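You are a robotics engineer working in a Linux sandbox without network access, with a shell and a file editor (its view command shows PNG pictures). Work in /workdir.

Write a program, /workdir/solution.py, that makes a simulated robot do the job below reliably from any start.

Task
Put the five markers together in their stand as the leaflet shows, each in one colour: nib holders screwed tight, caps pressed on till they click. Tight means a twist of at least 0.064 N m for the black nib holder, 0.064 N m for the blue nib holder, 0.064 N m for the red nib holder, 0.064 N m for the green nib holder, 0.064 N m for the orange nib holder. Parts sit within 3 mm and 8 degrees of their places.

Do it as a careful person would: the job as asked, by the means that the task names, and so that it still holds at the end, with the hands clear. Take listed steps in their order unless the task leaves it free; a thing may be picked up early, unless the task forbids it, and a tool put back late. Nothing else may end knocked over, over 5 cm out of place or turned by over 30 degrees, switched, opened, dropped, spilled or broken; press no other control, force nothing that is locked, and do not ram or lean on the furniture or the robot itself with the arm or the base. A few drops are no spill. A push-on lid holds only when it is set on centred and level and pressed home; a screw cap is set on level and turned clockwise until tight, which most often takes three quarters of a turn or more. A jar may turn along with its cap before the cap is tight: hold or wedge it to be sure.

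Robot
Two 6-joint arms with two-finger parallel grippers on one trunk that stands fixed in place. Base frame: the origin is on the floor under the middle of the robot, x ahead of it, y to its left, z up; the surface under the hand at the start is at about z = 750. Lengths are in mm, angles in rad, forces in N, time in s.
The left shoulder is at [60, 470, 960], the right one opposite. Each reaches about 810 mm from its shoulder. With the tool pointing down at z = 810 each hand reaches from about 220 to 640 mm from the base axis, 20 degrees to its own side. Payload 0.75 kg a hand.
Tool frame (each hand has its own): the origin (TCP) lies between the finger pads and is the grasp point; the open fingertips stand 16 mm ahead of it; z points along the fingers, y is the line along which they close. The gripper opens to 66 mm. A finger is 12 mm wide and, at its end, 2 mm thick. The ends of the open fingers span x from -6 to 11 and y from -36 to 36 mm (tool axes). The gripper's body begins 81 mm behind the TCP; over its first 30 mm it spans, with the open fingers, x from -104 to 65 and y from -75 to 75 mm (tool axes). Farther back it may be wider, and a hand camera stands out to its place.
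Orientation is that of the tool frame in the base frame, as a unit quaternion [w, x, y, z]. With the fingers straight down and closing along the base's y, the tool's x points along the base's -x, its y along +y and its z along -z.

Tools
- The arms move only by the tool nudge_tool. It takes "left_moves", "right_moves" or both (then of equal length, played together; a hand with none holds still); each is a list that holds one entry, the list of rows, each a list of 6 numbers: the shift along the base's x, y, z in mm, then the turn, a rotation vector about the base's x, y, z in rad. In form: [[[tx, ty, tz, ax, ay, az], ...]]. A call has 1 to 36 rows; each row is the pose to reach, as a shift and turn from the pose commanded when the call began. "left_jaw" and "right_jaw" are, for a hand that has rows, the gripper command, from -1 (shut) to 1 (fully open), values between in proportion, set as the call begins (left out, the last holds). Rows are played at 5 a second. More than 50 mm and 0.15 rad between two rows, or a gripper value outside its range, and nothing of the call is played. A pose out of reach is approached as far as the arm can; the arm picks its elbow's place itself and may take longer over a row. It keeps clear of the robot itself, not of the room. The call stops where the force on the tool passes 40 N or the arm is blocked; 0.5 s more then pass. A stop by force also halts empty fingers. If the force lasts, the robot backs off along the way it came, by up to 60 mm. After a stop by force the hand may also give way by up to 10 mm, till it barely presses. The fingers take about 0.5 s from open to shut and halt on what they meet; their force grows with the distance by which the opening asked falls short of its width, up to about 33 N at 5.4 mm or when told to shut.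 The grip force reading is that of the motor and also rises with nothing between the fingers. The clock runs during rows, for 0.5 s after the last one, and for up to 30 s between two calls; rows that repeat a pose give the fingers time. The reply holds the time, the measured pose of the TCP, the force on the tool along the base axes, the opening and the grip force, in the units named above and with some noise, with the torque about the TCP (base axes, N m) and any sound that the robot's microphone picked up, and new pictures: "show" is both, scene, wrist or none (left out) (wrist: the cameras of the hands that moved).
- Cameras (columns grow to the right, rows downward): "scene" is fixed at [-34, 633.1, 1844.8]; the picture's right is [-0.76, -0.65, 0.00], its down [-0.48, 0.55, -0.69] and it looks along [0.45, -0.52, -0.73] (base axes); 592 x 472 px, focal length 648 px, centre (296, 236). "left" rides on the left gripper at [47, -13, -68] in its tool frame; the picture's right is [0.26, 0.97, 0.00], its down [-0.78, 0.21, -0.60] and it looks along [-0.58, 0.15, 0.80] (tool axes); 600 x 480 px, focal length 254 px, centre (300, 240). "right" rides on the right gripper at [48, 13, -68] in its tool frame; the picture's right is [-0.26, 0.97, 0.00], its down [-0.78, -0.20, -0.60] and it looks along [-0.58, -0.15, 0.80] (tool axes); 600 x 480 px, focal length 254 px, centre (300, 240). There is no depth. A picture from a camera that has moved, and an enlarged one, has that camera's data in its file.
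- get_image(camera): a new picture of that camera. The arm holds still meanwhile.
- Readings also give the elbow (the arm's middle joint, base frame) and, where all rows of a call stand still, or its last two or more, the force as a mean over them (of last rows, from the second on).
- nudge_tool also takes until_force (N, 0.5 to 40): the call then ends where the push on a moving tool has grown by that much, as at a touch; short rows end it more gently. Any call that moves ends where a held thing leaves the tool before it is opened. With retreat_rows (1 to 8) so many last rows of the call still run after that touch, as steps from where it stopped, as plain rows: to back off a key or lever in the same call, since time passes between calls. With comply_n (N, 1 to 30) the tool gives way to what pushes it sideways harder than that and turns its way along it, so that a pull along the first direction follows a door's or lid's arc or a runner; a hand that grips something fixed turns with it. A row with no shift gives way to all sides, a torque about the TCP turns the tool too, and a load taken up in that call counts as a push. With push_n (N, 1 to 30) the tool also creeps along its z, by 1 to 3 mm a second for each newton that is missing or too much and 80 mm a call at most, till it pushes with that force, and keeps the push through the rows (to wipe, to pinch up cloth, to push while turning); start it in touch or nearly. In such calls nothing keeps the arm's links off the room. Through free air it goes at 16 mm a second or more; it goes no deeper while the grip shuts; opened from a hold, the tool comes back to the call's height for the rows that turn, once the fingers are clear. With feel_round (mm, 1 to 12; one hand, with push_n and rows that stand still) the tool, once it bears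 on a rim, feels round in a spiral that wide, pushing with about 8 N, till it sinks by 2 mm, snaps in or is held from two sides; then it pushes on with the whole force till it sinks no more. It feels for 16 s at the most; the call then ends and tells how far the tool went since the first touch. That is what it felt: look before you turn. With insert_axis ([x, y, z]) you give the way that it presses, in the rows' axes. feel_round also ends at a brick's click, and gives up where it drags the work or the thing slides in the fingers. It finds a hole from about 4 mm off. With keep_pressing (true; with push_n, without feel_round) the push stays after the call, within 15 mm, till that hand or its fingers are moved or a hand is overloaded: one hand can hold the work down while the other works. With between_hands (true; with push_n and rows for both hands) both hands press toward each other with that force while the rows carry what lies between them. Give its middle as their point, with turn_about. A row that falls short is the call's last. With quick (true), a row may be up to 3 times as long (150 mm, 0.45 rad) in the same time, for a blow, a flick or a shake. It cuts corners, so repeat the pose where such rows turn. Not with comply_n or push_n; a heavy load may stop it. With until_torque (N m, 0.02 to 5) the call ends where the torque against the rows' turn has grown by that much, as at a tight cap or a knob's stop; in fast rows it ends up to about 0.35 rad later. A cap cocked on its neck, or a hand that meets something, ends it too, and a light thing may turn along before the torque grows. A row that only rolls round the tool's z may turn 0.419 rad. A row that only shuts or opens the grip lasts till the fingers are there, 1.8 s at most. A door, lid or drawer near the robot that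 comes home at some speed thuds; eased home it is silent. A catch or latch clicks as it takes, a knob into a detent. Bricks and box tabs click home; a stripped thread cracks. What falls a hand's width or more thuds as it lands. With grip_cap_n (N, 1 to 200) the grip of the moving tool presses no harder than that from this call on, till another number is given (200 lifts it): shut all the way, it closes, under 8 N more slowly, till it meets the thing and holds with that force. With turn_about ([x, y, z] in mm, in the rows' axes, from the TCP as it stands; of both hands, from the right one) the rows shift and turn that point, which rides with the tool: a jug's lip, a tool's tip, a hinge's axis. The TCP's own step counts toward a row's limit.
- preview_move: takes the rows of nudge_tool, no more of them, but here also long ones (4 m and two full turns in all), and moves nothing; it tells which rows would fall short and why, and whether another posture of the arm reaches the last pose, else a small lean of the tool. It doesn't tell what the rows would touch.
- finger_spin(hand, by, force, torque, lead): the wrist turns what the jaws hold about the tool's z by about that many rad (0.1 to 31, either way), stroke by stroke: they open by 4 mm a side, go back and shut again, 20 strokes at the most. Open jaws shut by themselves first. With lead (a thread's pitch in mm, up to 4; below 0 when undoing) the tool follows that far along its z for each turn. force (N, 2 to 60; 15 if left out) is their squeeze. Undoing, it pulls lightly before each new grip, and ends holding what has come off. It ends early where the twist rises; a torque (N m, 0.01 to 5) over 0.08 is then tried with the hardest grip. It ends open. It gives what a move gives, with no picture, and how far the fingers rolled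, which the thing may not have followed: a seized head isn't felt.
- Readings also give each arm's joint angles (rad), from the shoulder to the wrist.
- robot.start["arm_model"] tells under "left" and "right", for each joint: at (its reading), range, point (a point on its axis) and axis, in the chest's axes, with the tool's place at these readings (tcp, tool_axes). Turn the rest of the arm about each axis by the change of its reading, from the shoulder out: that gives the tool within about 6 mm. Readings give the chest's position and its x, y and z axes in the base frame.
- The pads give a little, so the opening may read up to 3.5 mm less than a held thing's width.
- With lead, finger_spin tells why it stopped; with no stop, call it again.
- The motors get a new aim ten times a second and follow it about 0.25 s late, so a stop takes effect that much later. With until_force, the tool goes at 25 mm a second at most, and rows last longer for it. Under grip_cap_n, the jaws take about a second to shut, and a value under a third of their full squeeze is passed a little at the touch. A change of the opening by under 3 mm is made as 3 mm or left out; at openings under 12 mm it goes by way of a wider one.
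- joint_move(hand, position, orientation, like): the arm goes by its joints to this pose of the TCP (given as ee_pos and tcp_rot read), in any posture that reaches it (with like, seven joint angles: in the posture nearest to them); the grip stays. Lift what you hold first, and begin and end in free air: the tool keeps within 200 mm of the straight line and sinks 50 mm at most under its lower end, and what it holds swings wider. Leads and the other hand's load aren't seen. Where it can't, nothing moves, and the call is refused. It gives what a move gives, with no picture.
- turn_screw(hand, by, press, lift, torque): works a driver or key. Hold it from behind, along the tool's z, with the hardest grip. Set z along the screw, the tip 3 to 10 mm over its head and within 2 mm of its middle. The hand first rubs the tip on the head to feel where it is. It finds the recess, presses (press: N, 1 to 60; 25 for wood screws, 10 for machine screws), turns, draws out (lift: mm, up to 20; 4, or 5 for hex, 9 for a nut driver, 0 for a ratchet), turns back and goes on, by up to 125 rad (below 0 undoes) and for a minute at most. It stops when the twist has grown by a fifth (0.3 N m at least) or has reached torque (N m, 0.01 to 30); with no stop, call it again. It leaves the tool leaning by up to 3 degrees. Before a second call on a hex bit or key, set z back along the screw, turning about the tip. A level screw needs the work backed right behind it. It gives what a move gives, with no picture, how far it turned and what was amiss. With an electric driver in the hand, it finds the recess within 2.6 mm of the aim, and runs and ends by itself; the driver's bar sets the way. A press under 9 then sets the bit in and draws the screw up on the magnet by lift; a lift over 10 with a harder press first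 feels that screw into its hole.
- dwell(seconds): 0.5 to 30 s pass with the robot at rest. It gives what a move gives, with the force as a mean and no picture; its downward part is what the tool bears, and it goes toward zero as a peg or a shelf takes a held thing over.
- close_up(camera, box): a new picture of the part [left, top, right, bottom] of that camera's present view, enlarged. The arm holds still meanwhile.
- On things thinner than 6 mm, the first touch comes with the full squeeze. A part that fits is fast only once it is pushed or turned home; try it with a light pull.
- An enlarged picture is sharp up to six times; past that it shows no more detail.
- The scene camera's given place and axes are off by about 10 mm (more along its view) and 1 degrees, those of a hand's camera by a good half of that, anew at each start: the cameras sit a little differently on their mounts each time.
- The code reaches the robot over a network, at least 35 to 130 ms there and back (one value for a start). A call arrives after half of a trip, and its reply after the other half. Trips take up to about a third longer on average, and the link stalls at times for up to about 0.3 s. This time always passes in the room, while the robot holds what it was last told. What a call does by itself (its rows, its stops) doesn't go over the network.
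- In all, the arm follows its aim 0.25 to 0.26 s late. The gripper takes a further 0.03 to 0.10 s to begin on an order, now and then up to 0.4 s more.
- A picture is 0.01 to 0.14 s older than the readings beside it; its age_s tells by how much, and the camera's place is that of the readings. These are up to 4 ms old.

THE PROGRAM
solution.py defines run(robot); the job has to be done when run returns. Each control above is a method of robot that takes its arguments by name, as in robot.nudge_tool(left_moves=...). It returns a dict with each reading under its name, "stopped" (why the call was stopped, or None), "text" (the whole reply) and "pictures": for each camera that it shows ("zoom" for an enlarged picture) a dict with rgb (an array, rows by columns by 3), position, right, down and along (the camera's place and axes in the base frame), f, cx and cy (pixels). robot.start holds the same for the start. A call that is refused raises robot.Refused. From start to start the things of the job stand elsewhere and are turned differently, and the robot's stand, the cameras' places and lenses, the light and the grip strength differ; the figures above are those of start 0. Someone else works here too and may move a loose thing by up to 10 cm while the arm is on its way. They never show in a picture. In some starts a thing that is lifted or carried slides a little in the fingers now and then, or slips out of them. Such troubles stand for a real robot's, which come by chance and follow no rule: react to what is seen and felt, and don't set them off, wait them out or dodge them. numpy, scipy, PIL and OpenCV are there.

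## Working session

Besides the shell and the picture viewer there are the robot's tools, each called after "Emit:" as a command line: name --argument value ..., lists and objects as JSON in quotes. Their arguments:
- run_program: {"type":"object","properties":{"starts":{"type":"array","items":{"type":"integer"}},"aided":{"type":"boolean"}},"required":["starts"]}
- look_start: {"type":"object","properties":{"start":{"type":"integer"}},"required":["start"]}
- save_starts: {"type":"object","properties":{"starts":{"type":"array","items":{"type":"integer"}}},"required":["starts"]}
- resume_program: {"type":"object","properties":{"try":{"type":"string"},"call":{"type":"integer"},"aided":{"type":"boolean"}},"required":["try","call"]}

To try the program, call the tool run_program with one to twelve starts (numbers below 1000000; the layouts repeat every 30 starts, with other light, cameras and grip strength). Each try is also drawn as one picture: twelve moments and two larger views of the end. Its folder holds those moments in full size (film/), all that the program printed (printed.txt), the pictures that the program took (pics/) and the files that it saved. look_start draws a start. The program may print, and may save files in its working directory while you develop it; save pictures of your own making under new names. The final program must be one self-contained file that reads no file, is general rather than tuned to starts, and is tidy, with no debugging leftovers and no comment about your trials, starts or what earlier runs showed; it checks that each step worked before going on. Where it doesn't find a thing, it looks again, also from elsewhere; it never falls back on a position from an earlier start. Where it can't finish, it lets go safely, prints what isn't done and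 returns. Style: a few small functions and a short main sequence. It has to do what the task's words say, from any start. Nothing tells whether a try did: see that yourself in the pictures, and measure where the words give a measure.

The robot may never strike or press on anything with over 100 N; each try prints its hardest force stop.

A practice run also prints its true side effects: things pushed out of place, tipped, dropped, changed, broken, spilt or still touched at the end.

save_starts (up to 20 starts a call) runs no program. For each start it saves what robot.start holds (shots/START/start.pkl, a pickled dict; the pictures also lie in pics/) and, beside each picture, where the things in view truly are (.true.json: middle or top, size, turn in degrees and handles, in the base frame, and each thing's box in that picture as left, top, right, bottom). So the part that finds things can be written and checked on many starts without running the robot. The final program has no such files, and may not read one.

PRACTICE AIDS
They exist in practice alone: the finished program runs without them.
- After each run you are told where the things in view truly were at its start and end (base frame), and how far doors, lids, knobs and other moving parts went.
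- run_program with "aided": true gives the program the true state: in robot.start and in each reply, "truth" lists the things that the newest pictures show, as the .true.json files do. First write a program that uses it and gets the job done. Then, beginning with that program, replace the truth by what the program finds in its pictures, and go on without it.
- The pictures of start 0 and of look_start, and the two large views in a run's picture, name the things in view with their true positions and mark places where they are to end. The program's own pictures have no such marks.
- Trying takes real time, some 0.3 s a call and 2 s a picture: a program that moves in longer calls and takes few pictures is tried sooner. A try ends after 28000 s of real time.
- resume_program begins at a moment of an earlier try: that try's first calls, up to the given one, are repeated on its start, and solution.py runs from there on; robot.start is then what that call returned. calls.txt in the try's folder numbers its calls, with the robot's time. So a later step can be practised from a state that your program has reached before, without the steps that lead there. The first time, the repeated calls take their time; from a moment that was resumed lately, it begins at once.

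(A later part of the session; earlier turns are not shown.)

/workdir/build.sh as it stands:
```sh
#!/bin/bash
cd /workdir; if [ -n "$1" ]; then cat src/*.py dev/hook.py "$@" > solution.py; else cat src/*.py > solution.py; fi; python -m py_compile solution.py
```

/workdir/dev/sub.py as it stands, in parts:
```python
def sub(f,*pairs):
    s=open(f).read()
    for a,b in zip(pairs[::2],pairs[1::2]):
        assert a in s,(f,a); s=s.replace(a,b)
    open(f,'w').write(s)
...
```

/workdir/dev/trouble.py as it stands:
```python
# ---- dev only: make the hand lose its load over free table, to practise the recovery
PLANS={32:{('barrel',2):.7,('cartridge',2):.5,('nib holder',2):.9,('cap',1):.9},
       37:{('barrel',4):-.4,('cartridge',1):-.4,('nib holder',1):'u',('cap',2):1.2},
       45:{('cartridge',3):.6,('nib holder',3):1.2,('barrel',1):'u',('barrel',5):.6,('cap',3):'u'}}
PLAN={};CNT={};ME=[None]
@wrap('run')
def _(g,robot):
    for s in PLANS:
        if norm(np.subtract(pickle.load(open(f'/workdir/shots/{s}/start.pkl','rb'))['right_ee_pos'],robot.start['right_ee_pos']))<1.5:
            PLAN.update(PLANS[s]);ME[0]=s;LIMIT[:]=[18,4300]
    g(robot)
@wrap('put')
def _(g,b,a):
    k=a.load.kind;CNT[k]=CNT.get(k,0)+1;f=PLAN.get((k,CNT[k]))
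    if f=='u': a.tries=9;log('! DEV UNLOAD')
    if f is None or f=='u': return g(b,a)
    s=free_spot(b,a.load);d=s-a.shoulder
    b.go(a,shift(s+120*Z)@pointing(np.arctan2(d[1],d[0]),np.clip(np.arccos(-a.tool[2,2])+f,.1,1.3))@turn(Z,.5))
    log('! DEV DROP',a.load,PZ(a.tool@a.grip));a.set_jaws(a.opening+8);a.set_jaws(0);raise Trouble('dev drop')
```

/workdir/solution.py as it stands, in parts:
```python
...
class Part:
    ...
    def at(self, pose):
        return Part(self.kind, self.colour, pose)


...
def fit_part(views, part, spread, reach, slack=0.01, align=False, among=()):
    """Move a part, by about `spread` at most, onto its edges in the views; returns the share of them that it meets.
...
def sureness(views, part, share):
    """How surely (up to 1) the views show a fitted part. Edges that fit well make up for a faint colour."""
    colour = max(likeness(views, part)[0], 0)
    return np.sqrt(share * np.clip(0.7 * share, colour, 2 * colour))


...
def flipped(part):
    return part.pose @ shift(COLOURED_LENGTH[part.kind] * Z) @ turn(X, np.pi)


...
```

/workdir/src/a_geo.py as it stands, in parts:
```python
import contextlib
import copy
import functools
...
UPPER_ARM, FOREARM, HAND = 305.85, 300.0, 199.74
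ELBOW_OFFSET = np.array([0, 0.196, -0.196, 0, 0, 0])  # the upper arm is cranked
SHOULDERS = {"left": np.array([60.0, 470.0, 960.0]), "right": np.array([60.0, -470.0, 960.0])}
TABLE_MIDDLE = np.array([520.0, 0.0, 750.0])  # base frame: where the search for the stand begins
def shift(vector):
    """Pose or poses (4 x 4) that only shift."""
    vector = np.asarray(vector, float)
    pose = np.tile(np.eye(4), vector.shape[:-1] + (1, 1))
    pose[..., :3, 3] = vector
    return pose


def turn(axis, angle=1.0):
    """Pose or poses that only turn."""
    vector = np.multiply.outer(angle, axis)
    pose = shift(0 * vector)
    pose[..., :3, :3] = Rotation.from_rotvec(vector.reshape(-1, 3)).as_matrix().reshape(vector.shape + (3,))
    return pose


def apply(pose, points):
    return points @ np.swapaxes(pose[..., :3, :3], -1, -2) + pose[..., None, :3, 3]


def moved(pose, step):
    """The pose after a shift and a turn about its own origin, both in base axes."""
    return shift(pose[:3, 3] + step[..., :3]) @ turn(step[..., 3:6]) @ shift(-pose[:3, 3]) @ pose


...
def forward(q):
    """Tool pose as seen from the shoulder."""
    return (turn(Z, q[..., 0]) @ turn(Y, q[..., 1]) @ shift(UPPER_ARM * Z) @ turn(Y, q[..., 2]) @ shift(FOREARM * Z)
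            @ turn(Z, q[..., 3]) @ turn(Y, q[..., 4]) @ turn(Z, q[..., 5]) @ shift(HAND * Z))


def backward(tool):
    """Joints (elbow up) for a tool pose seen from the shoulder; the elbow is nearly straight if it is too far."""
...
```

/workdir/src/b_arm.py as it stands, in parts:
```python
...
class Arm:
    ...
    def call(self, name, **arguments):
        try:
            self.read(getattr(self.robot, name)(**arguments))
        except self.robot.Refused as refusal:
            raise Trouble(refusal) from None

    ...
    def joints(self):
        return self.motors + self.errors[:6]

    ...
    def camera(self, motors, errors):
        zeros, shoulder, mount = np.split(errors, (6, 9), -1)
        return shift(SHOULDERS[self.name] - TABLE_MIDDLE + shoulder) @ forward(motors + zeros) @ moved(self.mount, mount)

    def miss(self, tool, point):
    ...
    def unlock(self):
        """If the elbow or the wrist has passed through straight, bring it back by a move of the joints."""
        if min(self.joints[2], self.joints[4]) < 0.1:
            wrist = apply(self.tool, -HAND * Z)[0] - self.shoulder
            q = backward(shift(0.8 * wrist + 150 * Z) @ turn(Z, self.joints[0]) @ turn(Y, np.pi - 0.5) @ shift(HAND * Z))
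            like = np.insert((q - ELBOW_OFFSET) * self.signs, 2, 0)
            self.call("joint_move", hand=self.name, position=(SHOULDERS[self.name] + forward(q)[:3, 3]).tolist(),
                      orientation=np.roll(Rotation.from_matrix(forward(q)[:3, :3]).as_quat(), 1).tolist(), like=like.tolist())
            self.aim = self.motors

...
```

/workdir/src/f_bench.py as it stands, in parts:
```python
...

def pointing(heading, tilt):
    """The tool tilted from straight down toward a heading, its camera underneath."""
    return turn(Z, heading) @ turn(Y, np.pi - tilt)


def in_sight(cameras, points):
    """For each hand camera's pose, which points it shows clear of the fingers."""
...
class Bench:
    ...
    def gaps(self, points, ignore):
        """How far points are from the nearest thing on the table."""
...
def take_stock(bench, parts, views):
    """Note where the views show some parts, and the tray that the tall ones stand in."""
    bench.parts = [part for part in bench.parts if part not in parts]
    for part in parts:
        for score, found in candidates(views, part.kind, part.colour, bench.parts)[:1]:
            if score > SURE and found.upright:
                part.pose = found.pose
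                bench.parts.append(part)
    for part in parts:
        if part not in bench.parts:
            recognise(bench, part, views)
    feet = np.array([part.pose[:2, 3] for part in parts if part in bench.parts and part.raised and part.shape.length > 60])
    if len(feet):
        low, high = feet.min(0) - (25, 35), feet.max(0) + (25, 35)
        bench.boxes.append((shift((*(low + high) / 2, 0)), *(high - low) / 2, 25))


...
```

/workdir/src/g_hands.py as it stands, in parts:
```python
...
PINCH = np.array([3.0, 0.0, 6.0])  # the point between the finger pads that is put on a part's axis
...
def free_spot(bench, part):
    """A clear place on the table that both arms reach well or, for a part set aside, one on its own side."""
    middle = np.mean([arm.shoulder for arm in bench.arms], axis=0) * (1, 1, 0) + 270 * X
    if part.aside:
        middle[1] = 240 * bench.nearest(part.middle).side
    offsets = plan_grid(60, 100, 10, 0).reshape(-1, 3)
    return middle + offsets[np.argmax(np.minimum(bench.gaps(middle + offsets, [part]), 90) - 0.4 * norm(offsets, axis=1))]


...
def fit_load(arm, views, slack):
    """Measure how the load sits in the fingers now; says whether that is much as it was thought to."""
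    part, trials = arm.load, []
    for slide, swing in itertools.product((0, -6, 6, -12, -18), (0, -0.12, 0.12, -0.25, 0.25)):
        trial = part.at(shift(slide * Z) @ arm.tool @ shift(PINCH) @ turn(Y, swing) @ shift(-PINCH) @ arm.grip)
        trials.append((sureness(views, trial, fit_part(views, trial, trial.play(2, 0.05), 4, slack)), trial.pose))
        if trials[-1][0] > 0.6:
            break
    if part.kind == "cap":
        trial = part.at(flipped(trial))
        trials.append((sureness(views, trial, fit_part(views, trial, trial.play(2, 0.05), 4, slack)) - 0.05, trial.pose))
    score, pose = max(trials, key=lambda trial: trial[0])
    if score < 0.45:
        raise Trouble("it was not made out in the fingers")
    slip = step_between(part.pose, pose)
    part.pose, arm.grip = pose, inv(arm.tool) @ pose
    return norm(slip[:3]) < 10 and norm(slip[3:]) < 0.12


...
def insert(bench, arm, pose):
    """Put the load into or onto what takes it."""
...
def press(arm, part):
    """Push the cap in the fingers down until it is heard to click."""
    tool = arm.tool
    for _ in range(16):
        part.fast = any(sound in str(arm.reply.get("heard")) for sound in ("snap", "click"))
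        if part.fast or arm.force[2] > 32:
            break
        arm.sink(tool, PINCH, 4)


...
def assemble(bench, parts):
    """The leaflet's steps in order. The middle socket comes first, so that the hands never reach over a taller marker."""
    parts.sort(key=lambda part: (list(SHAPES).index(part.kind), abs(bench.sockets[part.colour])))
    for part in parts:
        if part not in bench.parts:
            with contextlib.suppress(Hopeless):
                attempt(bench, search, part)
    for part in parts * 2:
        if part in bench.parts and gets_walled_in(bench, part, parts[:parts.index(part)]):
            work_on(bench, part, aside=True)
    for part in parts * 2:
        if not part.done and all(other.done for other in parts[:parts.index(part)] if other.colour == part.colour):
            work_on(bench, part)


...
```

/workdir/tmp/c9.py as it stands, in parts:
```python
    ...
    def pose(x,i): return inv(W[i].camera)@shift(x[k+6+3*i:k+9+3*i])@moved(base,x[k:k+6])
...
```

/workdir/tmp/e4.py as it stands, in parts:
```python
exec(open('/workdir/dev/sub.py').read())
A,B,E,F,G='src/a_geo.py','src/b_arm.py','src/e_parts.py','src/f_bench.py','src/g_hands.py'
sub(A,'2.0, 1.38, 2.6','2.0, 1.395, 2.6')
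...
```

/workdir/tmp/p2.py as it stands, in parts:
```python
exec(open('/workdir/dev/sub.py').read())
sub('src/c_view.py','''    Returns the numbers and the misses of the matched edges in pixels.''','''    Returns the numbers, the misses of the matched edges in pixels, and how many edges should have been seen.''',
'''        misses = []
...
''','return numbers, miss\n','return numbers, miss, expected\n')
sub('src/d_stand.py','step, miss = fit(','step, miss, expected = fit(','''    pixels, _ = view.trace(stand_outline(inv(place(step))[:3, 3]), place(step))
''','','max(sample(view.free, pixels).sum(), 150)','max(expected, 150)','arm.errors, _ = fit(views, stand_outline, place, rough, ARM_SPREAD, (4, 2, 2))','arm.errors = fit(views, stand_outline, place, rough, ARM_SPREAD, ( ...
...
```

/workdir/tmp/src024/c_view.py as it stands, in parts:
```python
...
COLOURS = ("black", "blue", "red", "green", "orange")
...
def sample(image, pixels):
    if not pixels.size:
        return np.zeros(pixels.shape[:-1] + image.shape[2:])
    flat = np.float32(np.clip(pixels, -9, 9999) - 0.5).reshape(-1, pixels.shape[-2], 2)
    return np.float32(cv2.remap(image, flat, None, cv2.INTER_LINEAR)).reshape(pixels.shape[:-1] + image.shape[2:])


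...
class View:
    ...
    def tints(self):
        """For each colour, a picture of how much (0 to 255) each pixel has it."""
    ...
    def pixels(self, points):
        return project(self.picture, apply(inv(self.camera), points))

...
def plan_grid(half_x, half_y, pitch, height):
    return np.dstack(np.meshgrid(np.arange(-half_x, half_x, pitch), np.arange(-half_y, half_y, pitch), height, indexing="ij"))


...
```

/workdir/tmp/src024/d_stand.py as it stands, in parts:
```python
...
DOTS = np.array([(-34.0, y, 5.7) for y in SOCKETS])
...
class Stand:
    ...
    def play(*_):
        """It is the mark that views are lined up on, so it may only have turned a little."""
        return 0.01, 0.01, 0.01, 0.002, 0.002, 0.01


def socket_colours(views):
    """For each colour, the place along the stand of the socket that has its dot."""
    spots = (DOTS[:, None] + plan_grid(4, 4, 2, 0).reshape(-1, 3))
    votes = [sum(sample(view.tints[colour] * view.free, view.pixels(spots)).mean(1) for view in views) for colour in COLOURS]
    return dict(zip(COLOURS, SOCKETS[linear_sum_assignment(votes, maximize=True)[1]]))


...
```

```bash
cd /workdir && cp -r src tmp/src028 && cat > tmp/e.py <<'EOF'
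import sys; sys.path.insert(0,'dev')
from sub import *
sub('src/g_hands.py',
'''    """Push the cap in the fingers down until it is heard to click."""''',
'''    """Push the cap in the fingers down until it is heard to click or goes no farther."""''',
'''        part.fast = any(sound in str(arm.reply.get("heard")) for sound in ("snap", "click"))
        if part.fast or arm.force[2] > 32:
''','''        part.fast = any(sound in str(arm.reply.get("heard")) for sound in ("snap", "click")) or arm.force[2] > 32
        if part.fast:
''',
'''    return middle + offsets[np.argmax(np.minimum(bench.gaps(middle + offsets, [part]), 90) - 0.4 * norm(offsets, axis=1))]
''','''    worth = np.minimum(bench.gaps(middle + offsets, [part]), 90) - 0.4 * norm(offsets, axis=1)
    return middle + offsets[np.argmax(worth)]
''',
'''    part, trials = arm.load, []
    for slide, swing in itertools.product((0, -6, 6, -12, -18), (0, -0.12, 0.12, -0.25, 0.25)):
        trial = part.at(shift(slide * Z) @ arm.tool @ shift(PINCH) @ turn(Y, swing) @ shift(-PINCH) @ arm.grip)
        trials.append((sureness(views, trial, fit_part(views, trial, trial.play(2, 0.05), 4, slack)), trial.pose))
        if trials[-1][0] > 0.6:
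            break
    if part.kind == "cap":
        trial = part.at(flipped(trial))
        trials.append((sureness(views, trial, fit_part(views, trial, trial.play(2, 0.05), 4, slack)) - 0.05, trial.pose))
''','''    def fitted(trial, doubt=0.0):
        return sureness(views, trial, fit_part(views, trial, trial.play(2, 0.05), 4, slack)) - doubt, trial.pose

    part, trials = arm.load, []
    for slide, swing in itertools.product((0, -6, 6, -12, -18), (0, -0.12, 0.12, -0.25, 0.25)):
        guess = part.at(shift(slide * Z) @ arm.tool @ shift(PINCH) @ turn(Y, swing) @ shift(-PINCH) @ arm.grip)
        trials.append(fitted(guess))
        if trials[-1][0] > 0.6:
            break
    if part.kind == "cap":
        trials.append(fitted(part.at(flipped(guess)), 0.05))
''',
'''    """The leaflet's steps in order. The middle socket comes first, so that the hands never reach over a taller marker."""''',
'''    """The leaflet's steps in order. The middle socket comes first, so that no hand reaches over a taller marker."""''')
sub('src/b_arm.py',
'''        return shift(SHOULDERS[self.name] - TABLE_MIDDLE + shoulder) @ forward(motors + zeros) @ moved(self.mount, mount)
''','''        tool = shift(SHOULDERS[self.name] - TABLE_MIDDLE + shoulder) @ forward(motors + zeros)
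        return tool @ moved(self.mount, mount)
''',
'''            q = backward(shift(0.8 * wrist + 150 * Z) @ turn(Z, self.joints[0]) @ turn(Y, np.pi - 0.5) @ shift(HAND * Z))
            like = np.insert((q - ELBOW_OFFSET) * self.signs, 2, 0)
            self.call("joint_move", hand=self.name, position=(SHOULDERS[self.name] + forward(q)[:3, 3]).tolist(),
                      orientation=np.roll(Rotation.from_matrix(forward(q)[:3, :3]).as_quat(), 1).tolist(), like=like.tolist())
''','''            q = backward(shift(0.8 * wrist + 150 * Z) @ pointing(self.joints[0], 0.5) @ shift(HAND * Z))
            self.call("joint_move", hand=self.name, position=(SHOULDERS[self.name] + forward(q)[:3, 3]).tolist(),
                      orientation=np.roll(Rotation.from_matrix(forward(q)[:3, :3]).as_quat(), 1).tolist(),
                      like=np.insert((q - ELBOW_OFFSET) * self.signs, 2, 0).tolist())
''')
sub('src/f_bench.py','''def pointing(heading, tilt):
    """The tool tilted from straight down toward a heading, its camera underneath."""
    return turn(Z, heading) @ turn(Y, np.pi - tilt)


''','',
'''    feet = np.array([part.pose[:2, 3] for part in parts if part in bench.parts and part.raised and part.shape.length > 60])
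    if len(feet):
        low, high = feet.min(0) - (25, 35), feet.max(0) + (25, 35)
''','''    feet = [part.pose[:2, 3] for part in parts if part in bench.parts and part.raised and part.shape.length > 60]
    if feet:
        low, high = np.min(feet, axis=0) - (25, 35), np.max(feet, axis=0) + (25, 35)
''')
sub('src/a_geo.py','''def apply(pose, points):''','''def pointing(heading, tilt):
    """The tool tilted from straight down toward a heading, its camera underneath."""
    return turn(Z, heading) @ turn(Y, np.pi - tilt)


def apply(pose, points):''',
'''import contextlib
''','''"""Assembles five markers in their stand: barrels, cartridges, nib holders (screwed tight) and caps (clicked on).

Each arm first calibrates itself on the stand, and the hand cameras then find the parts. Every part is taken, measured
in the fingers, put in its place and checked there; after a step that fails it is looked for and tried again.
Lengths are in mm, angles in rad.
"""
import contextlib
''')
sub('src/c_view.py','''    return np.dstack(np.meshgrid(np.arange(-half_x, half_x, pitch), np.arange(-half_y, half_y, pitch), height, indexing="ij"))
''','''    xs, ys = np.arange(-half_x, half_x, pitch), np.arange(-half_y, half_y, pitch)
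    return np.dstack(np.meshgrid(xs, ys, height, indexing="ij"))
''')
sub('src/d_stand.py','''    spots = (DOTS[:, None] + plan_grid(4, 4, 2, 0).reshape(-1, 3))
    votes = [sum(sample(view.tints[colour] * view.free, view.pixels(spots)).mean(1) for view in views) for colour in COLOURS]
''','''    spots = DOTS[:, None] + plan_grid(4, 4, 2, 0).reshape(-1, 3)
    votes = [sum(sample(view.tints[colour] * view.free, view.pixels(spots)).mean(1) for view in views)
             for colour in COLOURS]
''')
EOF
python tmp/e.py && awk 'length>120{print FILENAME": "FNR}' src/*.py; ./build.sh && python -m pyflakes solution.py 2>&1 | head; cat dev/hook.py; cat dev/full.py; ls shots
```

```text
python3.13: No module named pyflakes
# ---- dev only
import pickle,time,os,json,traceback,sys
np.set_printoptions(suppress=True,linewidth=200,precision=1)
LOGF=open('log.txt','w');QUIET=[0];ALL=[]
def log(*a):
    print(f'[{REC.n}]',*a,file=LOGF,flush=True)
class Rec:
    def __init__(s,robot,n):
        s.r=robot;s.start=robot.start;s.Refused=robot.Refused;s.n=n;s.f=open('calls.pkl','wb');s.t0=time.time();s.t=0;s.rec('start',{},robot.start)
    def rec(s,name,kw,r):
        d={k:v for k,v in r.items() if k!='pictures'};d['call']=(name,kw);d['wall']=time.time()-s.t0;d['n']=s.n
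        pickle.dump(d,s.f);s.f.flush();s.last=r;s.t=r.get('time',s.t)
        if name!='start' and r.get('stopped') and 'torque' not in r['stopped']: log('! STOPPED',r['stopped'])
        if 'out of reach' in r['text']: log('! REACH',r['text'].split('can: ')[1].split(chr(10))[0])
        if name!='start' and r.get('heard'): log('heard',r['heard'])
    def __getattr__(s,name):
        def call(**kw):
            r=getattr(s.r,name)(**kw);s.n+=1;s.rec(name,kw,r)
            if s.t>LIMIT[1]: raise Enough
            return r
        return call
def hook(robot,n=0):
    global REC
    REC=Rec(robot,n);os.makedirs('views',exist_ok=True);os.makedirs('states',exist_ok=True);os.makedirs('fits',exist_ok=True);return REC
def wrap(name,owner=None):
    def deco(f):
        g=getattr(owner,name) if owner else globals()[name]
        h=lambda *a,**k:f(g,*a,**k)
        setattr(owner,name,h) if owner else globals().__setitem__(name,h)
    return deco
def P6(T): return np.r_[T[:3,3],Rotation.from_matrix(T[:3,:3]).as_rotvec()/DEG]
def PZ(T): return f'{T[:3,3]}'+('' if T[2,2]>.99 else f' axis{T[:3,2]}')
def D6(a,b): return step_between(a,b)/np.repeat([1,DEG],3)
@wrap('look',Arm)
def _(g,self,*a,**k):
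    v=g(self,*a,**k);v.n=REC.n
    pic=dict(v.picture);pic['rgb']=cv2.imencode('.jpg',np.ascontiguousarray(pic['rgb']),[1,97,7,0x111111])[1]
    pickle.dump(dict(picture=pic,camera=v.camera,motors=v.motors,free=np.packbits(v.free>0),tool=self.tool,opening=self.opening,arm=self.name,grey=self.grey),open(f'views/{REC.n:04d}.pkl','wb'));return v
@wrap('candidates')
def _(g,views,kind,colour,known):
    QUIET[0]+=1;t=time.process_time();r=g(views,kind,colour,known);QUIET[0]-=1
    log('cand',colour,kind,f'{time.process_time()-t:.0f}s',*[f'{s:.2f} {PZ(p.pose)}' for s,p in r[:1]]);return r
NF=[0]
@wrap('fit_part')
def _(g,views,part,*a,**k):
    p0=part.pose;C=[v.camera for v in views];r=g(views,part,*a,**k)
    if not QUIET[0]:
        NF[0]+=1;who=sys._getframe(2).f_code.co_name
        pickle.dump(dict(n=[v.n for v in views],before=C,after=[v.camera for v in views],free=[cv2.imencode('.png',v.free)[1] for v in views],kind=getattr(part,'kind',None),colour=getattr(part,'colour',None),p0=p0,p1=part.pose,a=a,k={'align':k.get('align')},r=r,who=who),open(f'fits/{NF[0]:04d}.pkl','wb'))
        like=f' like {likeness(views,part)[0]:.2f}' if isinstance(part,Part) else ''
        log(f'  #{NF[0]}',who,f'{r:.2f}'+like,D6(p0,part.pose),*([(v.camera-c)[:3,3] for v,c in zip(views,C)] if k.get('align') else []))
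    return r
@wrap('choose_grasp')
def _(g,b,p):
    a,h=g(b,p);T=p.pose@h;log(' grasp',a.name,'tilt',round(np.arccos(-h[2,2])/DEG*-np.sign(h[2,0])),'at',apply(h,PINCH)[0,2].round(),'q',a.joints_for(T),'cost',awkwardness(DUP(b),a,p,p.pose,T[None]),PZ(p.pose));return a,h
def DUP(b):
    import copy;c=copy.copy(b);c.random=np.random.default_rng(1);return c
@wrap('choose_stop')
def _(g,b,a):
    P,f=g(b,a);T=P@inv(a.grip);log(' stop','final' if f else 'RELAY',PZ(P),'q',a.joints_for(T),'cost',awkwardness(DUP(b),a,a.load,P,T[None]),'open',a.opening);return P,f
@wrap('choose_stroke')
def _(g,b,p):
    a,h=g(b,p);log(' stroke',a.name,'tilt',round(np.arccos(-h[0,2,2])/DEG),'deg',7.5*(len(h)-1),'cost',awkwardness(DUP(b),a,p,p.pose,p.pose@h).max().round(1));return a,h
@wrap('lower',Arm)
def _(g,a,tool,pt,*k):
    n=REC.n;r=g(a,tool,pt,*k);log('  lower',REC.n-n,(apply(a.tool,pt)-apply(tool,pt))[0],D6(tool,a.tool)[3:],'' if r else f'! BLOCKED {a.force}');return r
@wrap('travel',Arm)
def _(g,a,path,**k):
    t=a.tool;o=a.opening;g(a,path,**k)
    if 'until_torque' in k: log('   turn',apply(t,PINCH)[0]-apply(a.tool_at(path[0]),PINCH)[0],apply(a.tool,PINCH)[0]-apply(a.tool_at(path[0]),PINCH)[0],round(D6(t,a.tool)[5]),o,a.opening,f"TWIST {a.tool[:3,2]@a.reply[a.name+'_moment']:.2f}" if a.twisted else '')
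@wrap('height_over_place')
def _(g,*a):
    r=g(*a);log('  gap',a[1],r);return r
@wrap('find_stand')
def _(g,b):
    g(b);log('! stand',P6(b.stand))
@wrap('spot_stand')
def _(g,*a):
    r=g(*a)
    if r[0]<.75: log('  spot',r[0])
    return r
@wrap('press')
def _(g,a,p):
    t=a.tool;n=REC.n;g(a,p);log('  press',REC.n-n,D6(t,a.tool),a.force,p.fast)
class Enough(BaseException): pass
NT=[0];LIMIT=[9,3600]
@wrap('recover')
def _(g,b):
    log('! TROUBLE',sys.exc_info()[1]);g(b);save(b);NT[0]+=1
    if NT[0]>=LIMIT[0]: raise Enough
@wrap('search')
def _(g,b,p):
    log('! search',p);g(b,p);log('! found',PZ(p.pose))
@wrap('work_on')
def _(g,b,p,aside=False):
    save(b);log('==',p,'t',round(REC.t),'wall',round(time.time()-REC.t0),'cpu',round(time.process_time()));g(b,p,aside)
    if aside: log('! aside',p.aside,PZ(p.pose))
    elif not p.done: log('! FAILED',p)
@wrap('fit_load')
def _(g,a,*k):
    p=a.load.pose;r=g(a,*k)
    if not r or norm(D6(p,a.load.pose)[:3])>6: log('! slid',r,D6(p,a.load.pose))
    return r
@wrap('survey')
def _(g,b,r):
    ALL[:]=r;g(b,r);log('sockets',[int(y) for y in b.sockets.values()],'tray',[(x[0][:2,3],np.array(x[1:])) for x in b.boxes[1:]])
    if len(b.parts)<20: log('! missing',[p for p in r if p not in b.parts])
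    return r
def save(bench):
    d=dict(parts=[dict({k:v for k,v in p.__dict__.items() if k!='shape'},known=p in bench.parts) for p in ALL],
      arms=[dict({k:v for k,v in a.__dict__.items() if k not in('robot','reply')},load=ALL.index(a.load) if a.load else None) for a in bench.arms],
      pics={c:dict(p,rgb=np.zeros(p['rgb'].shape[:2]+(0,))) for c,p in REC.start['pictures'].items()},
      extra={k:v for k,v in bench.__dict__.items() if k not in('arms','parts')})
    pickle.dump(d,open(f'states/{REC.n}.pkl','wb'))
def restore(robot,run,n):
    robot=hook(robot,n);d=pickle.load(open(f'/workdir/runs/{run}/states/{n}.pkl','rb'));robot.start=dict(robot.dwell(seconds=.5),pictures=d['pics']);b=Bench(robot);b.__dict__.update(d['extra'])
    for p in d['parts']:
        q=Part(p['kind'],p['colour'],p['pose']);q.__dict__.update(p);ALL.append(q)
        if p['known']: b.parts.append(q)
    for a,s in zip(b.arms,d['arms']):
        a.__dict__.update(s);a.load=None if s['load'] is None else ALL[s['load']];a.read(robot.start)
    return b
@wrap('run')
def _(g,robot):
    try: g(hook(robot))
    except Enough: pass
    except Exception: log('! CRASH',traceback.format_exc()[-100:].replace(chr(10),' '));log(traceback.format_exc());print('dev: crashed, see log')
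    log('== END t',round(REC.t),'wall',round(time.time()-REC.t0),'cpu',round(time.process_time()))

0
1
10
11
12
13
14
15
16
17
18
19
2
3
32
37
4
43
45
5
6
7
8
9
```

```bash
cd /workdir && ./build.sh dev/trouble.py
```

```text
(no output)
```

Emit:
run_program --starts '[45,93,123,62,95,150,159,193,244,287]'

```text
start 45: the program ran to its end; ended at 3065 s after 1649 calls; force stops 0; side effects: none; picture: runs/028_start45/film.png
truly, at the start (base frame, mm): black barrel middle [396.0, 40.0, 794.0], turned -140.0 degrees; black ink cartridge middle [562.0, 260.0, 800.0], turned -90.0 degrees; blue barrel middle [614.0, 340.0, 799.0], turned -90.0 degrees; blue ink cartridge middle [406.0, 260.0, 800.0], turned -90.0 degrees; red barrel middle [406.0, 340.0, 799.0], turned -90.0 degrees; red ink cartridge middle [614.0, 260.0, 800.0], turned -90.0 degrees; green barrel middle [458.0, 340.0, 799.0], turned -90.0 degrees; green ink cartridge middle [510.0, 260.0, 800.0], turned -90.0 degrees; orange barrel middle [563.0, 194.0, 794.0], turned 34.0 degrees; orange ink cartridge middle [458.0, 260.0, 800.0], turned -90.0 degrees; black nib holder middle [532.0, -183.0, 761.0], turned 2.0 degrees; black marker cap middle [614.0, -340.0, 777.0], turned -90.0 degrees; blue nib holder middle [611.0, -132.0, 777.0], turned 101.0 degrees; blue marker cap middle [450.0, -400.0, 769.0], turned 20.0 degrees; red nib holder middle [543.0, -390.0, 777.0], turned -162.0 degrees; red marker cap middle [595.0, -206.0, 760.0], turned 3.0 degrees
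truly, at the end (base frame, mm): black barrel middle [515.0, 116.0, 804.0], turned 180.0 degrees; blue barrel middle [515.0, 58.0, 804.0], turned -180.0 degrees; red barrel middle [515.0, 0.0, 804.0], turned 90.0 degrees; green barrel middle [241.0, -19.0, 761.0], turned -105.0 degrees; green ink cartridge middle [512.0, 259.0, 800.0], turned -90.0 degrees; orange barrel middle [515.0, -116.0, 804.0], turned -90.0 degrees; black nib holder middle [515.0, 116.0, 868.0], turned -128.0 degrees; black marker cap middle [515.0, 116.0, 884.0], turned -35.0 degrees; blue nib holder middle [515.0, 58.0, 868.0], turned 56.0 degrees; blue marker cap middle [515.0, 58.0, 884.0], turned 36.0 degrees; red nib holder middle [515.0, 0.0, 868.0], turned -63.0 degrees; red marker cap middle [515.0, 0.0, 884.0], turned -27.0 degrees; green nib holder middle [405.0, -434.0, 777.0], turned 80.0 degrees; green marker cap middle [405.0, -340.0, 777.0], turned -90.0 degrees; orange nib holder middle [515.0, -116.0, 868.0], turned 107.0 degrees; orange marker cap middle [515.0, -116.0, 884.0], turned -103.0 degrees
Not done: green barrel, green cartridge, green nib holder, green cap

start 93: the program ran to its end; ended at 3120 s after 1728 calls; force stops 0; side effects: none; picture: runs/028_start93/film.png
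truly, at the start (base frame, mm): black barrel middle [434.0, 167.0, 794.0], turned -113.0 degrees; black ink cartridge middle [612.0, 260.0, 800.0], turned -90.0 degrees; blue barrel middle [664.0, 340.0, 799.0], turned -90.0 degrees; blue ink cartridge middle [456.0, 260.0, 800.0], turned -90.0 degrees; red barrel middle [456.0, 340.0, 799.0], turned -90.0 degrees; red ink cartridge middle [664.0, 260.0, 800.0], turned -90.0 degrees; green barrel middle [508.0, 340.0, 799.0], turned -90.0 degrees; green ink cartridge middle [560.0, 260.0, 800.0], turned -90.0 degrees; orange barrel middle [527.0, 417.0, 794.0], turned -19.0 degrees; orange ink cartridge middle [508.0, 260.0, 800.0], turned -90.0 degrees; black nib holder middle [650.0, -163.0, 761.0], turned -2.0 degrees; black marker cap middle [664.0, -340.0, 777.0], turned -90.0 degrees; blue marker cap middle [454.0, -39.0, 769.0], turned -87.0 degrees; red nib holder middle [672.0, -54.0, 777.0], turned 88.0 degrees; red marker cap middle [547.0, -410.0, 769.0], turned -112.0 degrees; green nib holder middle [768.0, -419.0, 777.0], turned 65.0 degrees
truly, at the end (base frame, mm): black barrel middle [565.0, 116.0, 804.0], turned 180.0 degrees; black ink cartridge middle [565.0, 117.0, 815.0], turned -77.0 degrees; blue barrel middle [565.0, 58.0, 804.0], turned -90.0 degrees; blue ink cartridge middle [565.0, 59.0, 815.0], turned -140.0 degrees; red barrel middle [565.0, 0.0, 804.0], turned 0.0 degrees; red ink cartridge middle [564.0, 0.0, 815.0], turned -52.0 degrees; green barrel middle [565.0, -58.0, 804.0], turned 90.0 degrees; green ink cartridge middle [565.0, -58.0, 815.0], turned -34.0 degrees; orange barrel middle [565.0, -116.0, 804.0], turned 90.0 degrees; orange ink cartridge middle [564.0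, -116.0, 815.0], turned -168.0 degrees; black nib holder middle [565.0, 116.0, 868.0], turned 177.0 degrees; black marker cap middle [565.0, 116.0, 884.0], turned 55.0 degrees; blue nib holder middle [565.0, 58.0, 868.0], turned 97.0 degrees; blue marker cap middle [565.0, 58.0, 884.0], turned -35.0 degrees; red nib holder middle [565.0, 0.0, 868.0], turned 109.0 degrees; green nib holder middle [565.0, -58.0, 868.0], turned 70.0 degrees
All five markers are assembled.

start 123: the program ran to its end; ended at 3018 s after 1725 calls; force stops 0; side effects: none; picture: runs/028_start123/film.png
truly, at the start (base frame, mm): black barrel middle [434.0, 167.0, 794.0], turned -113.0 degrees; black ink cartridge middle [612.0, 260.0, 800.0], turned -90.0 degrees; blue barrel middle [664.0, 340.0, 799.0], turned -90.0 degrees; blue ink cartridge middle [456.0, 260.0, 800.0], turned -90.0 degrees; red barrel middle [456.0, 340.0, 799.0], turned -90.0 degrees; red ink cartridge middle [664.0, 260.0, 800.0], turned -90.0 degrees; green barrel middle [508.0, 340.0, 799.0], turned -90.0 degrees; green ink cartridge middle [560.0, 260.0, 800.0], turned -90.0 degrees; orange barrel middle [527.0, 417.0, 794.0], turned -19.0 degrees; orange ink cartridge middle [508.0, 260.0, 800.0], turned -90.0 degrees; black nib holder middle [650.0, -163.0, 761.0], turned -2.0 degrees; black marker cap middle [664.0, -340.0, 777.0], turned -90.0 degrees; blue nib holder middle [472.0, -399.0, 777.0], turned -23.0 degrees; blue marker cap middle [454.0, -39.0, 769.0], turned -87.0 degrees; red nib holder middle [672.0, -54.0, 777.0], turned 88.0 degrees; red marker cap middle [547.0, -410.0, 769.0], turned -112.0 degrees
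truly, at the end (base frame, mm): black barrel middle [565.0, 116.0, 804.0], turned 180.0 degrees; black ink cartridge middle [565.0, 116.0, 815.0], turned -78.0 degrees; blue barrel middle [565.0, 58.0, 804.0], turned -90.0 degrees; red barrel middle [565.0, 0.0, 804.0], turned 90.0 degrees; red ink cartridge middle [564.0, 0.0, 815.0], turned -56.0 degrees; green barrel middle [565.0, -58.0, 804.0], turned 90.0 degrees; green ink cartridge middle [564.0, -58.0, 815.0], turned -32.0 degrees; orange barrel middle [565.0, -116.0, 804.0], turned 90.0 degrees; black nib holder middle [565.0, 116.0, 868.0], turned 169.0 degrees; black marker cap middle [565.0, 116.0, 884.0], turned 79.0 degrees; blue nib holder middle [565.0, 58.0, 868.0], turned 90.0 degrees; blue marker cap middle [565.0, 58.0, 884.0], turned -34.0 degrees; red nib holder middle [565.0, 0.0, 868.0], turned 109.0 degrees; red marker cap middle [565.0, 0.0, 884.0], turned -132.0 degrees; green nib holder middle [565.0, -58.0, 868.0], turned 65.0 degrees; green marker cap middle [565.0, -58.0, 884.0], turned -171.0 degrees
All five markers are assembled.

start 62: the program ran to its end; ended at 2931 s after 1567 calls; force stops 0; side effects: none; picture: runs/028_start62/film.png
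truly, at the start (base frame, mm): black barrel middle [440.0, 210.0, 794.0], turned -162.0 degrees; black ink cartridge middle [562.0, 260.0, 800.0], turned -90.0 degrees; blue barrel middle [614.0, 340.0, 799.0], turned -90.0 degrees; blue ink cartridge middle [406.0, 260.0, 800.0], turned -90.0 degrees; red barrel middle [406.0, 340.0, 799.0], turned -90.0 degrees; red ink cartridge middle [614.0, 260.0, 800.0], turned -90.0 degrees; green barrel middle [458.0, 340.0, 799.0], turned -90.0 degrees; green ink cartridge middle [510.0, 260.0, 800.0], turned -90.0 degrees; orange barrel middle [695.0, 331.0, 794.0], turned -27.0 degrees; orange ink cartridge middle [458.0, 260.0, 800.0], turned -90.0 degrees; black nib holder middle [601.0, -125.0, 777.0], turned -160.0 degrees; black marker cap middle [614.0, -340.0, 777.0], turned -90.0 degrees; blue nib holder middle [386.0, -23.0, 777.0], turned -108.0 degrees; blue marker cap middle [572.0, -395.0, 760.0], turned -177.0 degrees; red nib holder middle [704.0, -326.0, 777.0], turned 69.0 degrees; red marker cap middle [387.0, 39.0, 769.0], turned -61.0 degrees
truly, at the end (base frame, mm): black barrel middle [514.0, 115.0, 804.0], turned 89.0 degrees; blue barrel middle [514.0, 57.0, 804.0], turned -91.0 degrees; red barrel middle [513.0, -1.0, 804.0], turned -91.0 degrees; green barrel middle [512.0, -59.0, 804.0], turned 179.0 degrees; orange barrel middle [512.0, -117.0, 804.0], turned 180.0 degrees; black nib holder middle [514.0, 115.0, 868.0], turned -103.0 degrees; black marker cap middle [514.0, 115.0, 884.0], turned -22.0 degrees; blue nib holder middle [514.0, 57.0, 868.0], turned -173.0 degrees; blue marker cap middle [514.0, 57.0, 884.0], turned -52.0 degrees; red nib holder middle [513.0, -1.0, 868.0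], turned 39.0 degrees; red marker cap middle [513.0, -1.0, 884.0], turned -24.0 degrees; green nib holder middle [512.0, -59.0, 868.0], turned 92.0 degrees; green marker cap middle [512.0, -59.0, 884.0], turned 33.0 degrees; orange nib holder middle [512.0, -117.0, 868.0], turned 160.0 degrees; orange marker cap middle [512.0, -117.0, 884.0], turned -163.0 degrees; peg board middle [510.0, -300.0, 759.0], turned -90.0 degrees
All five markers are assembled.

start 95: the program ran to its end; ended at 2881 s after 1570 calls; force stops 0; side effects: none; picture: runs/028_start95/film.png
truly, at the start (base frame, mm): black barrel middle [538.0, 406.0, 794.0], turned 40.0 degrees; black ink cartridge middle [562.0, 260.0, 800.0], turned -90.0 degrees; blue barrel middle [614.0, 340.0, 799.0], turned -90.0 degrees; blue ink cartridge middle [406.0, 260.0, 800.0], turned -90.0 degrees; red barrel middle [406.0, 340.0, 799.0], turned -90.0 degrees; red ink cartridge middle [614.0, 260.0, 800.0], turned -90.0 degrees; green barrel middle [458.0, 340.0, 799.0], turned -90.0 degrees; green ink cartridge middle [510.0, 260.0, 800.0], turned -90.0 degrees; orange barrel middle [682.0, 360.0, 794.0], turned 91.0 degrees; orange ink cartridge middle [458.0, 260.0, 800.0], turned -90.0 degrees; black nib holder middle [714.0, -380.0, 777.0], turned 180.0 degrees; black marker cap middle [614.0, -340.0, 777.0], turned -90.0 degrees; blue nib holder middle [630.0, -254.0, 785.0], turned -134.0 degrees; blue marker cap middle [403.0, -227.0, 777.0], turned -8.0 degrees; red nib holder middle [387.0, -156.0, 777.0], turned 36.0 degrees; green nib holder middle [553.0, -188.0, 777.0], turned -140.0 degrees
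truly, at the end (base frame, mm): red barrel middle [515.0, 0.0, 804.0], turned -180.0 degrees; green barrel middle [515.0, -58.0, 804.0], turned -90.0 degrees; orange barrel middle [515.0, -116.0, 804.0], turned 0.0 degrees; blue marker cap middle [515.0, 58.0, 884.0], turned 102.0 degrees; red nib holder middle [515.0, 0.0, 868.0], turned 114.0 degrees; red marker cap middle [515.0, 0.0, 884.0], turned -42.0 degrees; green nib holder middle [515.0, -58.0, 868.0], turned -135.0 degrees; green marker cap middle [515.0, -58.0, 884.0], turned 33.0 degrees; orange nib holder middle [515.0, -116.0, 868.0], turned -26.0 degrees; orange marker cap middle [515.0, -116.0, 884.0], turned 133.0 degrees; peg board middle [510.0, -300.0, 759.0], turned -90.0 degrees; barrel rack middle [512.0, 299.0, 762.0], turned -90.0 degrees
All five markers are assembled.

start 150: the program ran to its end; ended at 2890 s after 1526 calls; force stops 0; side effects: none; picture: runs/028_start150/film.png
truly, at the start (base frame, mm): black barrel middle [690.0, 160.0, 794.0], turned -145.0 degrees; black ink cartridge middle [562.0, 160.0, 800.0], turned -90.0 degrees; blue barrel middle [614.0, 240.0, 799.0], turned -90.0 degrees; blue ink cartridge middle [406.0, 160.0, 800.0], turned -90.0 degrees; red barrel middle [406.0, 240.0, 799.0], turned -90.0 degrees; red ink cartridge middle [614.0, 160.0, 800.0], turned -90.0 degrees; green barrel middle [458.0, 240.0, 799.0], turned -90.0 degrees; green ink cartridge middle [510.0, 160.0, 800.0], turned -90.0 degrees; orange barrel middle [557.0, 328.0, 794.0], turned -123.0 degrees; orange ink cartridge middle [458.0, 160.0, 800.0], turned -90.0 degrees; black nib holder middle [587.0, -277.0, 761.0], turned 3.0 degrees; black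 marker cap middle [614.0, -440.0, 777.0], turned -90.0 degrees; blue nib holder middle [752.0, -343.0, 777.0], turned -178.0 degrees; blue marker cap middle [553.0, -518.0, 769.0], turned 14.0 degrees; red nib holder middle [748.0, -421.0, 777.0], turned -150.0 degrees; red marker cap middle [396.0, -347.0, 777.0], turned 81.0 degrees
truly, at the end (base frame, mm): black barrel middle [515.0, 16.0, 804.0], turned -90.0 degrees; black ink cartridge middle [515.0, 16.0, 815.0], turned -77.0 degrees; blue barrel middle [515.0, -42.0, 804.0], turned -90.0 degrees; blue ink cartridge middle [515.0, -42.0, 815.0], turned -26.0 degrees; red barrel middle [515.0, -100.0, 804.0], turned 90.0 degrees; green barrel middle [515.0, -158.0, 804.0], turned -90.0 degrees; green ink cartridge middle [514.0, -158.0, 815.0], turned -146.0 degrees; orange barrel middle [515.0, -216.0, 804.0], turned 0.0 degrees; orange ink cartridge middle [515.0, -216.0, 815.0], turned -47.0 degrees; black nib holder middle [515.0, 16.0, 868.0], turned -101.0 degrees; black marker cap middle [515.0, 16.0, 884.0], turned -81.0 degrees; blue nib holder middle [515.0, -42.0, 868.0], turned 148.0 degrees; blue marker cap middle [515.0, -42.0, 884.0], turned -20.0 degrees; red nib holder middle [515.0, -100.0, 868.0], turned -141.0 degrees; red marker cap middle [515.0, -100.0, 884.0], turned -133.0 degrees; green nib holder middle [515.0, -158.0, 868.0], turned 124.0 degrees
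All five markers are assembled.

start 159: the program ran to its end; ended at 2926 s after 1525 calls; force stops 0; side effects: none; picture: runs/028_start159/film.png
truly, at the start (base frame, mm): black barrel middle [612.0, 116.0, 794.0], turned 165.0 degrees; black ink cartridge middle [562.0, 260.0, 800.0], turned -90.0 degrees; blue barrel middle [614.0, 340.0, 799.0], turned -90.0 degrees; blue ink cartridge middle [406.0, 260.0, 800.0], turned -90.0 degrees; red barrel middle [406.0, 340.0, 799.0], turned -90.0 degrees; red ink cartridge middle [614.0, 260.0, 800.0], turned -90.0 degrees; green barrel middle [458.0, 340.0, 799.0], turned -90.0 degrees; green ink cartridge middle [510.0, 260.0, 800.0], turned -90.0 degrees; orange barrel middle [438.0, 193.0, 794.0], turned -41.0 degrees; orange ink cartridge middle [458.0, 260.0, 800.0], turned -90.0 degrees; black nib holder middle [404.0, -96.0, 777.0], turned 97.0 degrees; black marker cap middle [614.0, -340.0, 777.0], turned -90.0 degrees; blue nib holder middle [579.0, -400.0, 777.0], turned 98.0 degrees; blue marker cap middle [603.0, -240.0, 777.0], turned -157.0 degrees; red nib holder middle [517.0, -359.0, 785.0], turned -47.0 degrees; red marker cap middle [624.0, -147.0, 769.0], turned -94.0 degrees
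truly, at the end (base frame, mm): black barrel middle [515.0, 116.0, 804.0], turned 90.0 degrees; black ink cartridge middle [515.0, 116.0, 815.0], turned -101.0 degrees; blue barrel middle [515.0, 58.0, 804.0], turned -89.0 degrees; blue ink cartridge middle [515.0, 58.0, 815.0], turned 169.0 degrees; red barrel middle [515.0, 0.0, 804.0], turned 180.0 degrees; red ink cartridge middle [515.0, 0.0, 815.0], turned -56.0 degrees; green barrel middle [515.0, -58.0, 804.0], turned -180.0 degrees; green ink cartridge middle [515.0, -58.0, 815.0], turned -33.0 degrees; orange barrel middle [515.0, -116.0, 804.0], turned 180.0 degrees; orange ink cartridge middle [515.0, -116.0, 815.0], turned 78.0 degrees; black nib holder middle [515.0, 116.0, 868.0], turned 67.0 degrees; black marker cap middle [515.0, 116.0, 884.0], turned -20.0 degrees; blue nib holder middle [515.0, 58.0, 868.0], turned 57.0 degrees; blue marker cap middle [515.0, 58.0, 884.0], turned -177.0 degrees; red marker cap middle [515.0, 0.0, 884.0], turned -83.0 degrees; green nib holder middle [515.0, -58.0, 868.0], turned 131.0 degrees
All five markers are assembled.

start 193: the program ran to its end; ended at 2612 s after 1463 calls; force stops 0; side effects: none; picture: runs/028_start193/film.png
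truly, at the start (base frame, mm): black barrel middle [736.0, 320.0, 794.0], turned -82.0 degrees; black ink cartridge middle [562.0, 260.0, 800.0], turned -90.0 degrees; blue barrel middle [614.0, 340.0, 799.0], turned -90.0 degrees; blue ink cartridge middle [406.0, 260.0, 800.0], turned -90.0 degrees; red barrel middle [406.0, 340.0, 799.0], turned -90.0 degrees; red ink cartridge middle [614.0, 260.0, 800.0], turned -90.0 degrees; green barrel middle [458.0, 340.0, 799.0], turned -90.0 degrees; green ink cartridge middle [510.0, 260.0, 800.0], turned -90.0 degrees; orange barrel middle [609.0, 161.0, 794.0], turned -99.0 degrees; orange ink cartridge middle [458.0, 260.0, 800.0], turned -90.0 degrees; black nib holder middle [391.0, -6.0, 777.0], turned 58.0 degrees; black marker cap middle [614.0, -340.0, 777.0], turned -90.0 degrees; blue nib holder middle [384.0, -402.0, 777.0], turned -142.0 degrees; blue marker cap middle [415.0, -76.0, 769.0], turned -112.0 degrees; red nib holder middle [407.0, -166.0, 777.0], turned -16.0 degrees; red marker cap middle [518.0, -413.0, 769.0], turned 146.0 degrees
truly, at the end (base frame, mm): black barrel middle [515.0, 116.0, 804.0], turned 180.0 degrees; black ink cartridge middle [515.0, 117.0, 815.0], turned -101.0 degrees; blue barrel middle [515.0, 58.0, 804.0], turned -90.0 degrees; red barrel middle [515.0, 0.0, 804.0], turned -90.0 degrees; red ink cartridge middle [515.0, 0.0, 815.0], turned -78.0 degrees; green barrel middle [515.0, -58.0, 804.0], turned 180.0 degrees; green ink cartridge middle [515.0, -58.0, 815.0], turned -33.0 degrees; orange barrel middle [515.0, -116.0, 804.0], turned 90.0 degrees; orange ink cartridge middle [514.0, -116.0, 815.0], turned -179.0 degrees; black nib holder middle [515.0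, 116.0, 868.0], turned 63.0 degrees; black marker cap middle [515.0, 116.0, 884.0], turned -37.0 degrees; blue nib holder middle [515.0, 58.0, 868.0], turned 146.0 degrees; blue marker cap middle [515.0, 58.0, 884.0], turned -124.0 degrees; red nib holder middle [515.0, 0.0, 868.0], turned -64.0 degrees; red marker cap middle [515.0, 0.0, 884.0], turned -129.0 degrees; green nib holder middle [515.0, -58.0, 868.0], turned -129.0 degrees
All five markers are assembled.

start 244: the program ran to its end; ended at 2740 s after 1502 calls; force stops 0; side effects: none; picture: runs/028_start244/film.png
truly, at the start (base frame, mm): black barrel middle [411.0, 381.0, 794.0], turned -113.0 degrees; black ink cartridge middle [562.0, 210.0, 800.0], turned -90.0 degrees; blue barrel middle [614.0, 290.0, 799.0], turned -90.0 degrees; blue ink cartridge middle [406.0, 210.0, 800.0], turned -90.0 degrees; red barrel middle [406.0, 290.0, 799.0], turned -90.0 degrees; red ink cartridge middle [614.0, 210.0, 800.0], turned -90.0 degrees; green barrel middle [458.0, 290.0, 799.0], turned -90.0 degrees; green ink cartridge middle [510.0, 210.0, 800.0], turned -90.0 degrees; orange barrel middle [717.0, 213.0, 794.0], turned 106.0 degrees; orange ink cartridge middle [458.0, 210.0, 800.0], turned -90.0 degrees; black nib holder middle [685.0, -323.0, 777.0], turned 53.0 degrees; black marker cap middle [614.0, -390.0, 777.0], turned -90.0 degrees; blue nib holder middle [402.0, -20.0, 777.0], turned 118.0 degrees; blue marker cap middle [443.0, -453.0, 769.0], turned -143.0 degrees; red nib holder middle [512.0, -244.0, 777.0], turned -2.0 degrees; red marker cap middle [632.0, -163.0, 769.0], turned 1.0 degrees
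truly, at the end (base frame, mm): black barrel middle [515.0, 66.0, 804.0], turned 89.0 degrees; black ink cartridge middle [515.0, 66.0, 815.0], turned -80.0 degrees; blue barrel middle [514.0, 8.0, 804.0], turned -90.0 degrees; red barrel middle [515.0, -50.0, 804.0], turned 0.0 degrees; green barrel middle [515.0, -108.0, 804.0], turned 180.0 degrees; green ink cartridge middle [515.0, -108.0, 815.0], turned -34.0 degrees; orange barrel middle [515.0, -166.0, 804.0], turned -90.0 degrees; black nib holder middle [515.0, 66.0, 868.0], turned -154.0 degrees; black marker cap middle [515.0, 66.0, 884.0], turned -2.0 degrees; blue nib holder middle [514.0, 8.0, 868.0], turned 139.0 degrees; blue marker cap middle [514.0, 8.0, 884.0], turned -172.0 degrees; red nib holder middle [515.0, -50.0, 868.0], turned -10.0 degrees; red marker cap middle [515.0, -50.0, 884.0], turned 27.0 degrees; green nib holder middle [515.0, -108.0, 868.0], turned -70.0 degrees; green marker cap middle [515.0, -108.0, 884.0], turned 61.0 degrees; orange nib holder middle [515.0, -166.0, 868.0], turned 154.0 degrees
All five markers are assembled.

start 287: the program ran to its end; ended at 2664 s after 1495 calls; force stops 0; side effects: none; picture: runs/028_start287/film.png
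truly, at the start (base frame, mm): black barrel middle [680.0, 383.0, 794.0], turned -99.0 degrees; black ink cartridge middle [562.0, 260.0, 800.0], turned -90.0 degrees; blue barrel middle [614.0, 340.0, 799.0], turned -90.0 degrees; blue ink cartridge middle [406.0, 260.0, 800.0], turned -90.0 degrees; red barrel middle [406.0, 340.0, 799.0], turned -90.0 degrees; red ink cartridge middle [614.0, 260.0, 800.0], turned -90.0 degrees; green barrel middle [458.0, 340.0, 799.0], turned -90.0 degrees; green ink cartridge middle [510.0, 260.0, 800.0], turned -90.0 degrees; orange barrel middle [631.0, 132.0, 794.0], turned 49.0 degrees; orange ink cartridge middle [458.0, 260.0, 800.0], turned -90.0 degrees; black nib holder middle [561.0, -415.0, 777.0], turned -175.0 degrees; black marker cap middle [614.0, -340.0, 777.0], turned -90.0 degrees; blue nib holder middle [438.0, -47.0, 777.0], turned 176.0 degrees; blue marker cap middle [512.0, -408.0, 769.0], turned 58.0 degrees; red nib holder middle [761.0, -368.0, 777.0], turned 72.0 degrees; red marker cap middle [378.0, -195.0, 769.0], turned 171.0 degrees
truly, at the end (base frame, mm): black barrel middle [515.0, 116.0, 804.0], turned 180.0 degrees; black ink cartridge middle [514.0, 116.0, 815.0], turned -101.0 degrees; blue barrel middle [515.0, 58.0, 804.0], turned 180.0 degrees; blue ink cartridge middle [515.0, 57.0, 815.0], turned 146.0 degrees; red barrel middle [514.0, 0.0, 804.0], turned 180.0 degrees; red ink cartridge middle [515.0, -1.0, 815.0], turned -56.0 degrees; green barrel middle [514.0, -58.0, 804.0], turned 180.0 degrees; green ink cartridge middle [515.0, -58.0, 815.0], turned -34.0 degrees; orange barrel middle [514.0, -116.0, 804.0], turned 0.0 degrees; orange ink cartridge middle [515.0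, -116.0, 815.0], turned 168.0 degrees; black nib holder middle [515.0, 116.0, 868.0], turned -45.0 degrees; black marker cap middle [515.0, 116.0, 884.0], turned -20.0 degrees; blue nib holder middle [515.0, 58.0, 868.0], turned 152.0 degrees; blue marker cap middle [515.0, 58.0, 884.0], turned 38.0 degrees; red nib holder middle [514.0, 0.0, 868.0], turned 87.0 degrees; red marker cap middle [514.0, 0.0, 884.0], turned -103.0 degrees
All five markers are assembled.
```

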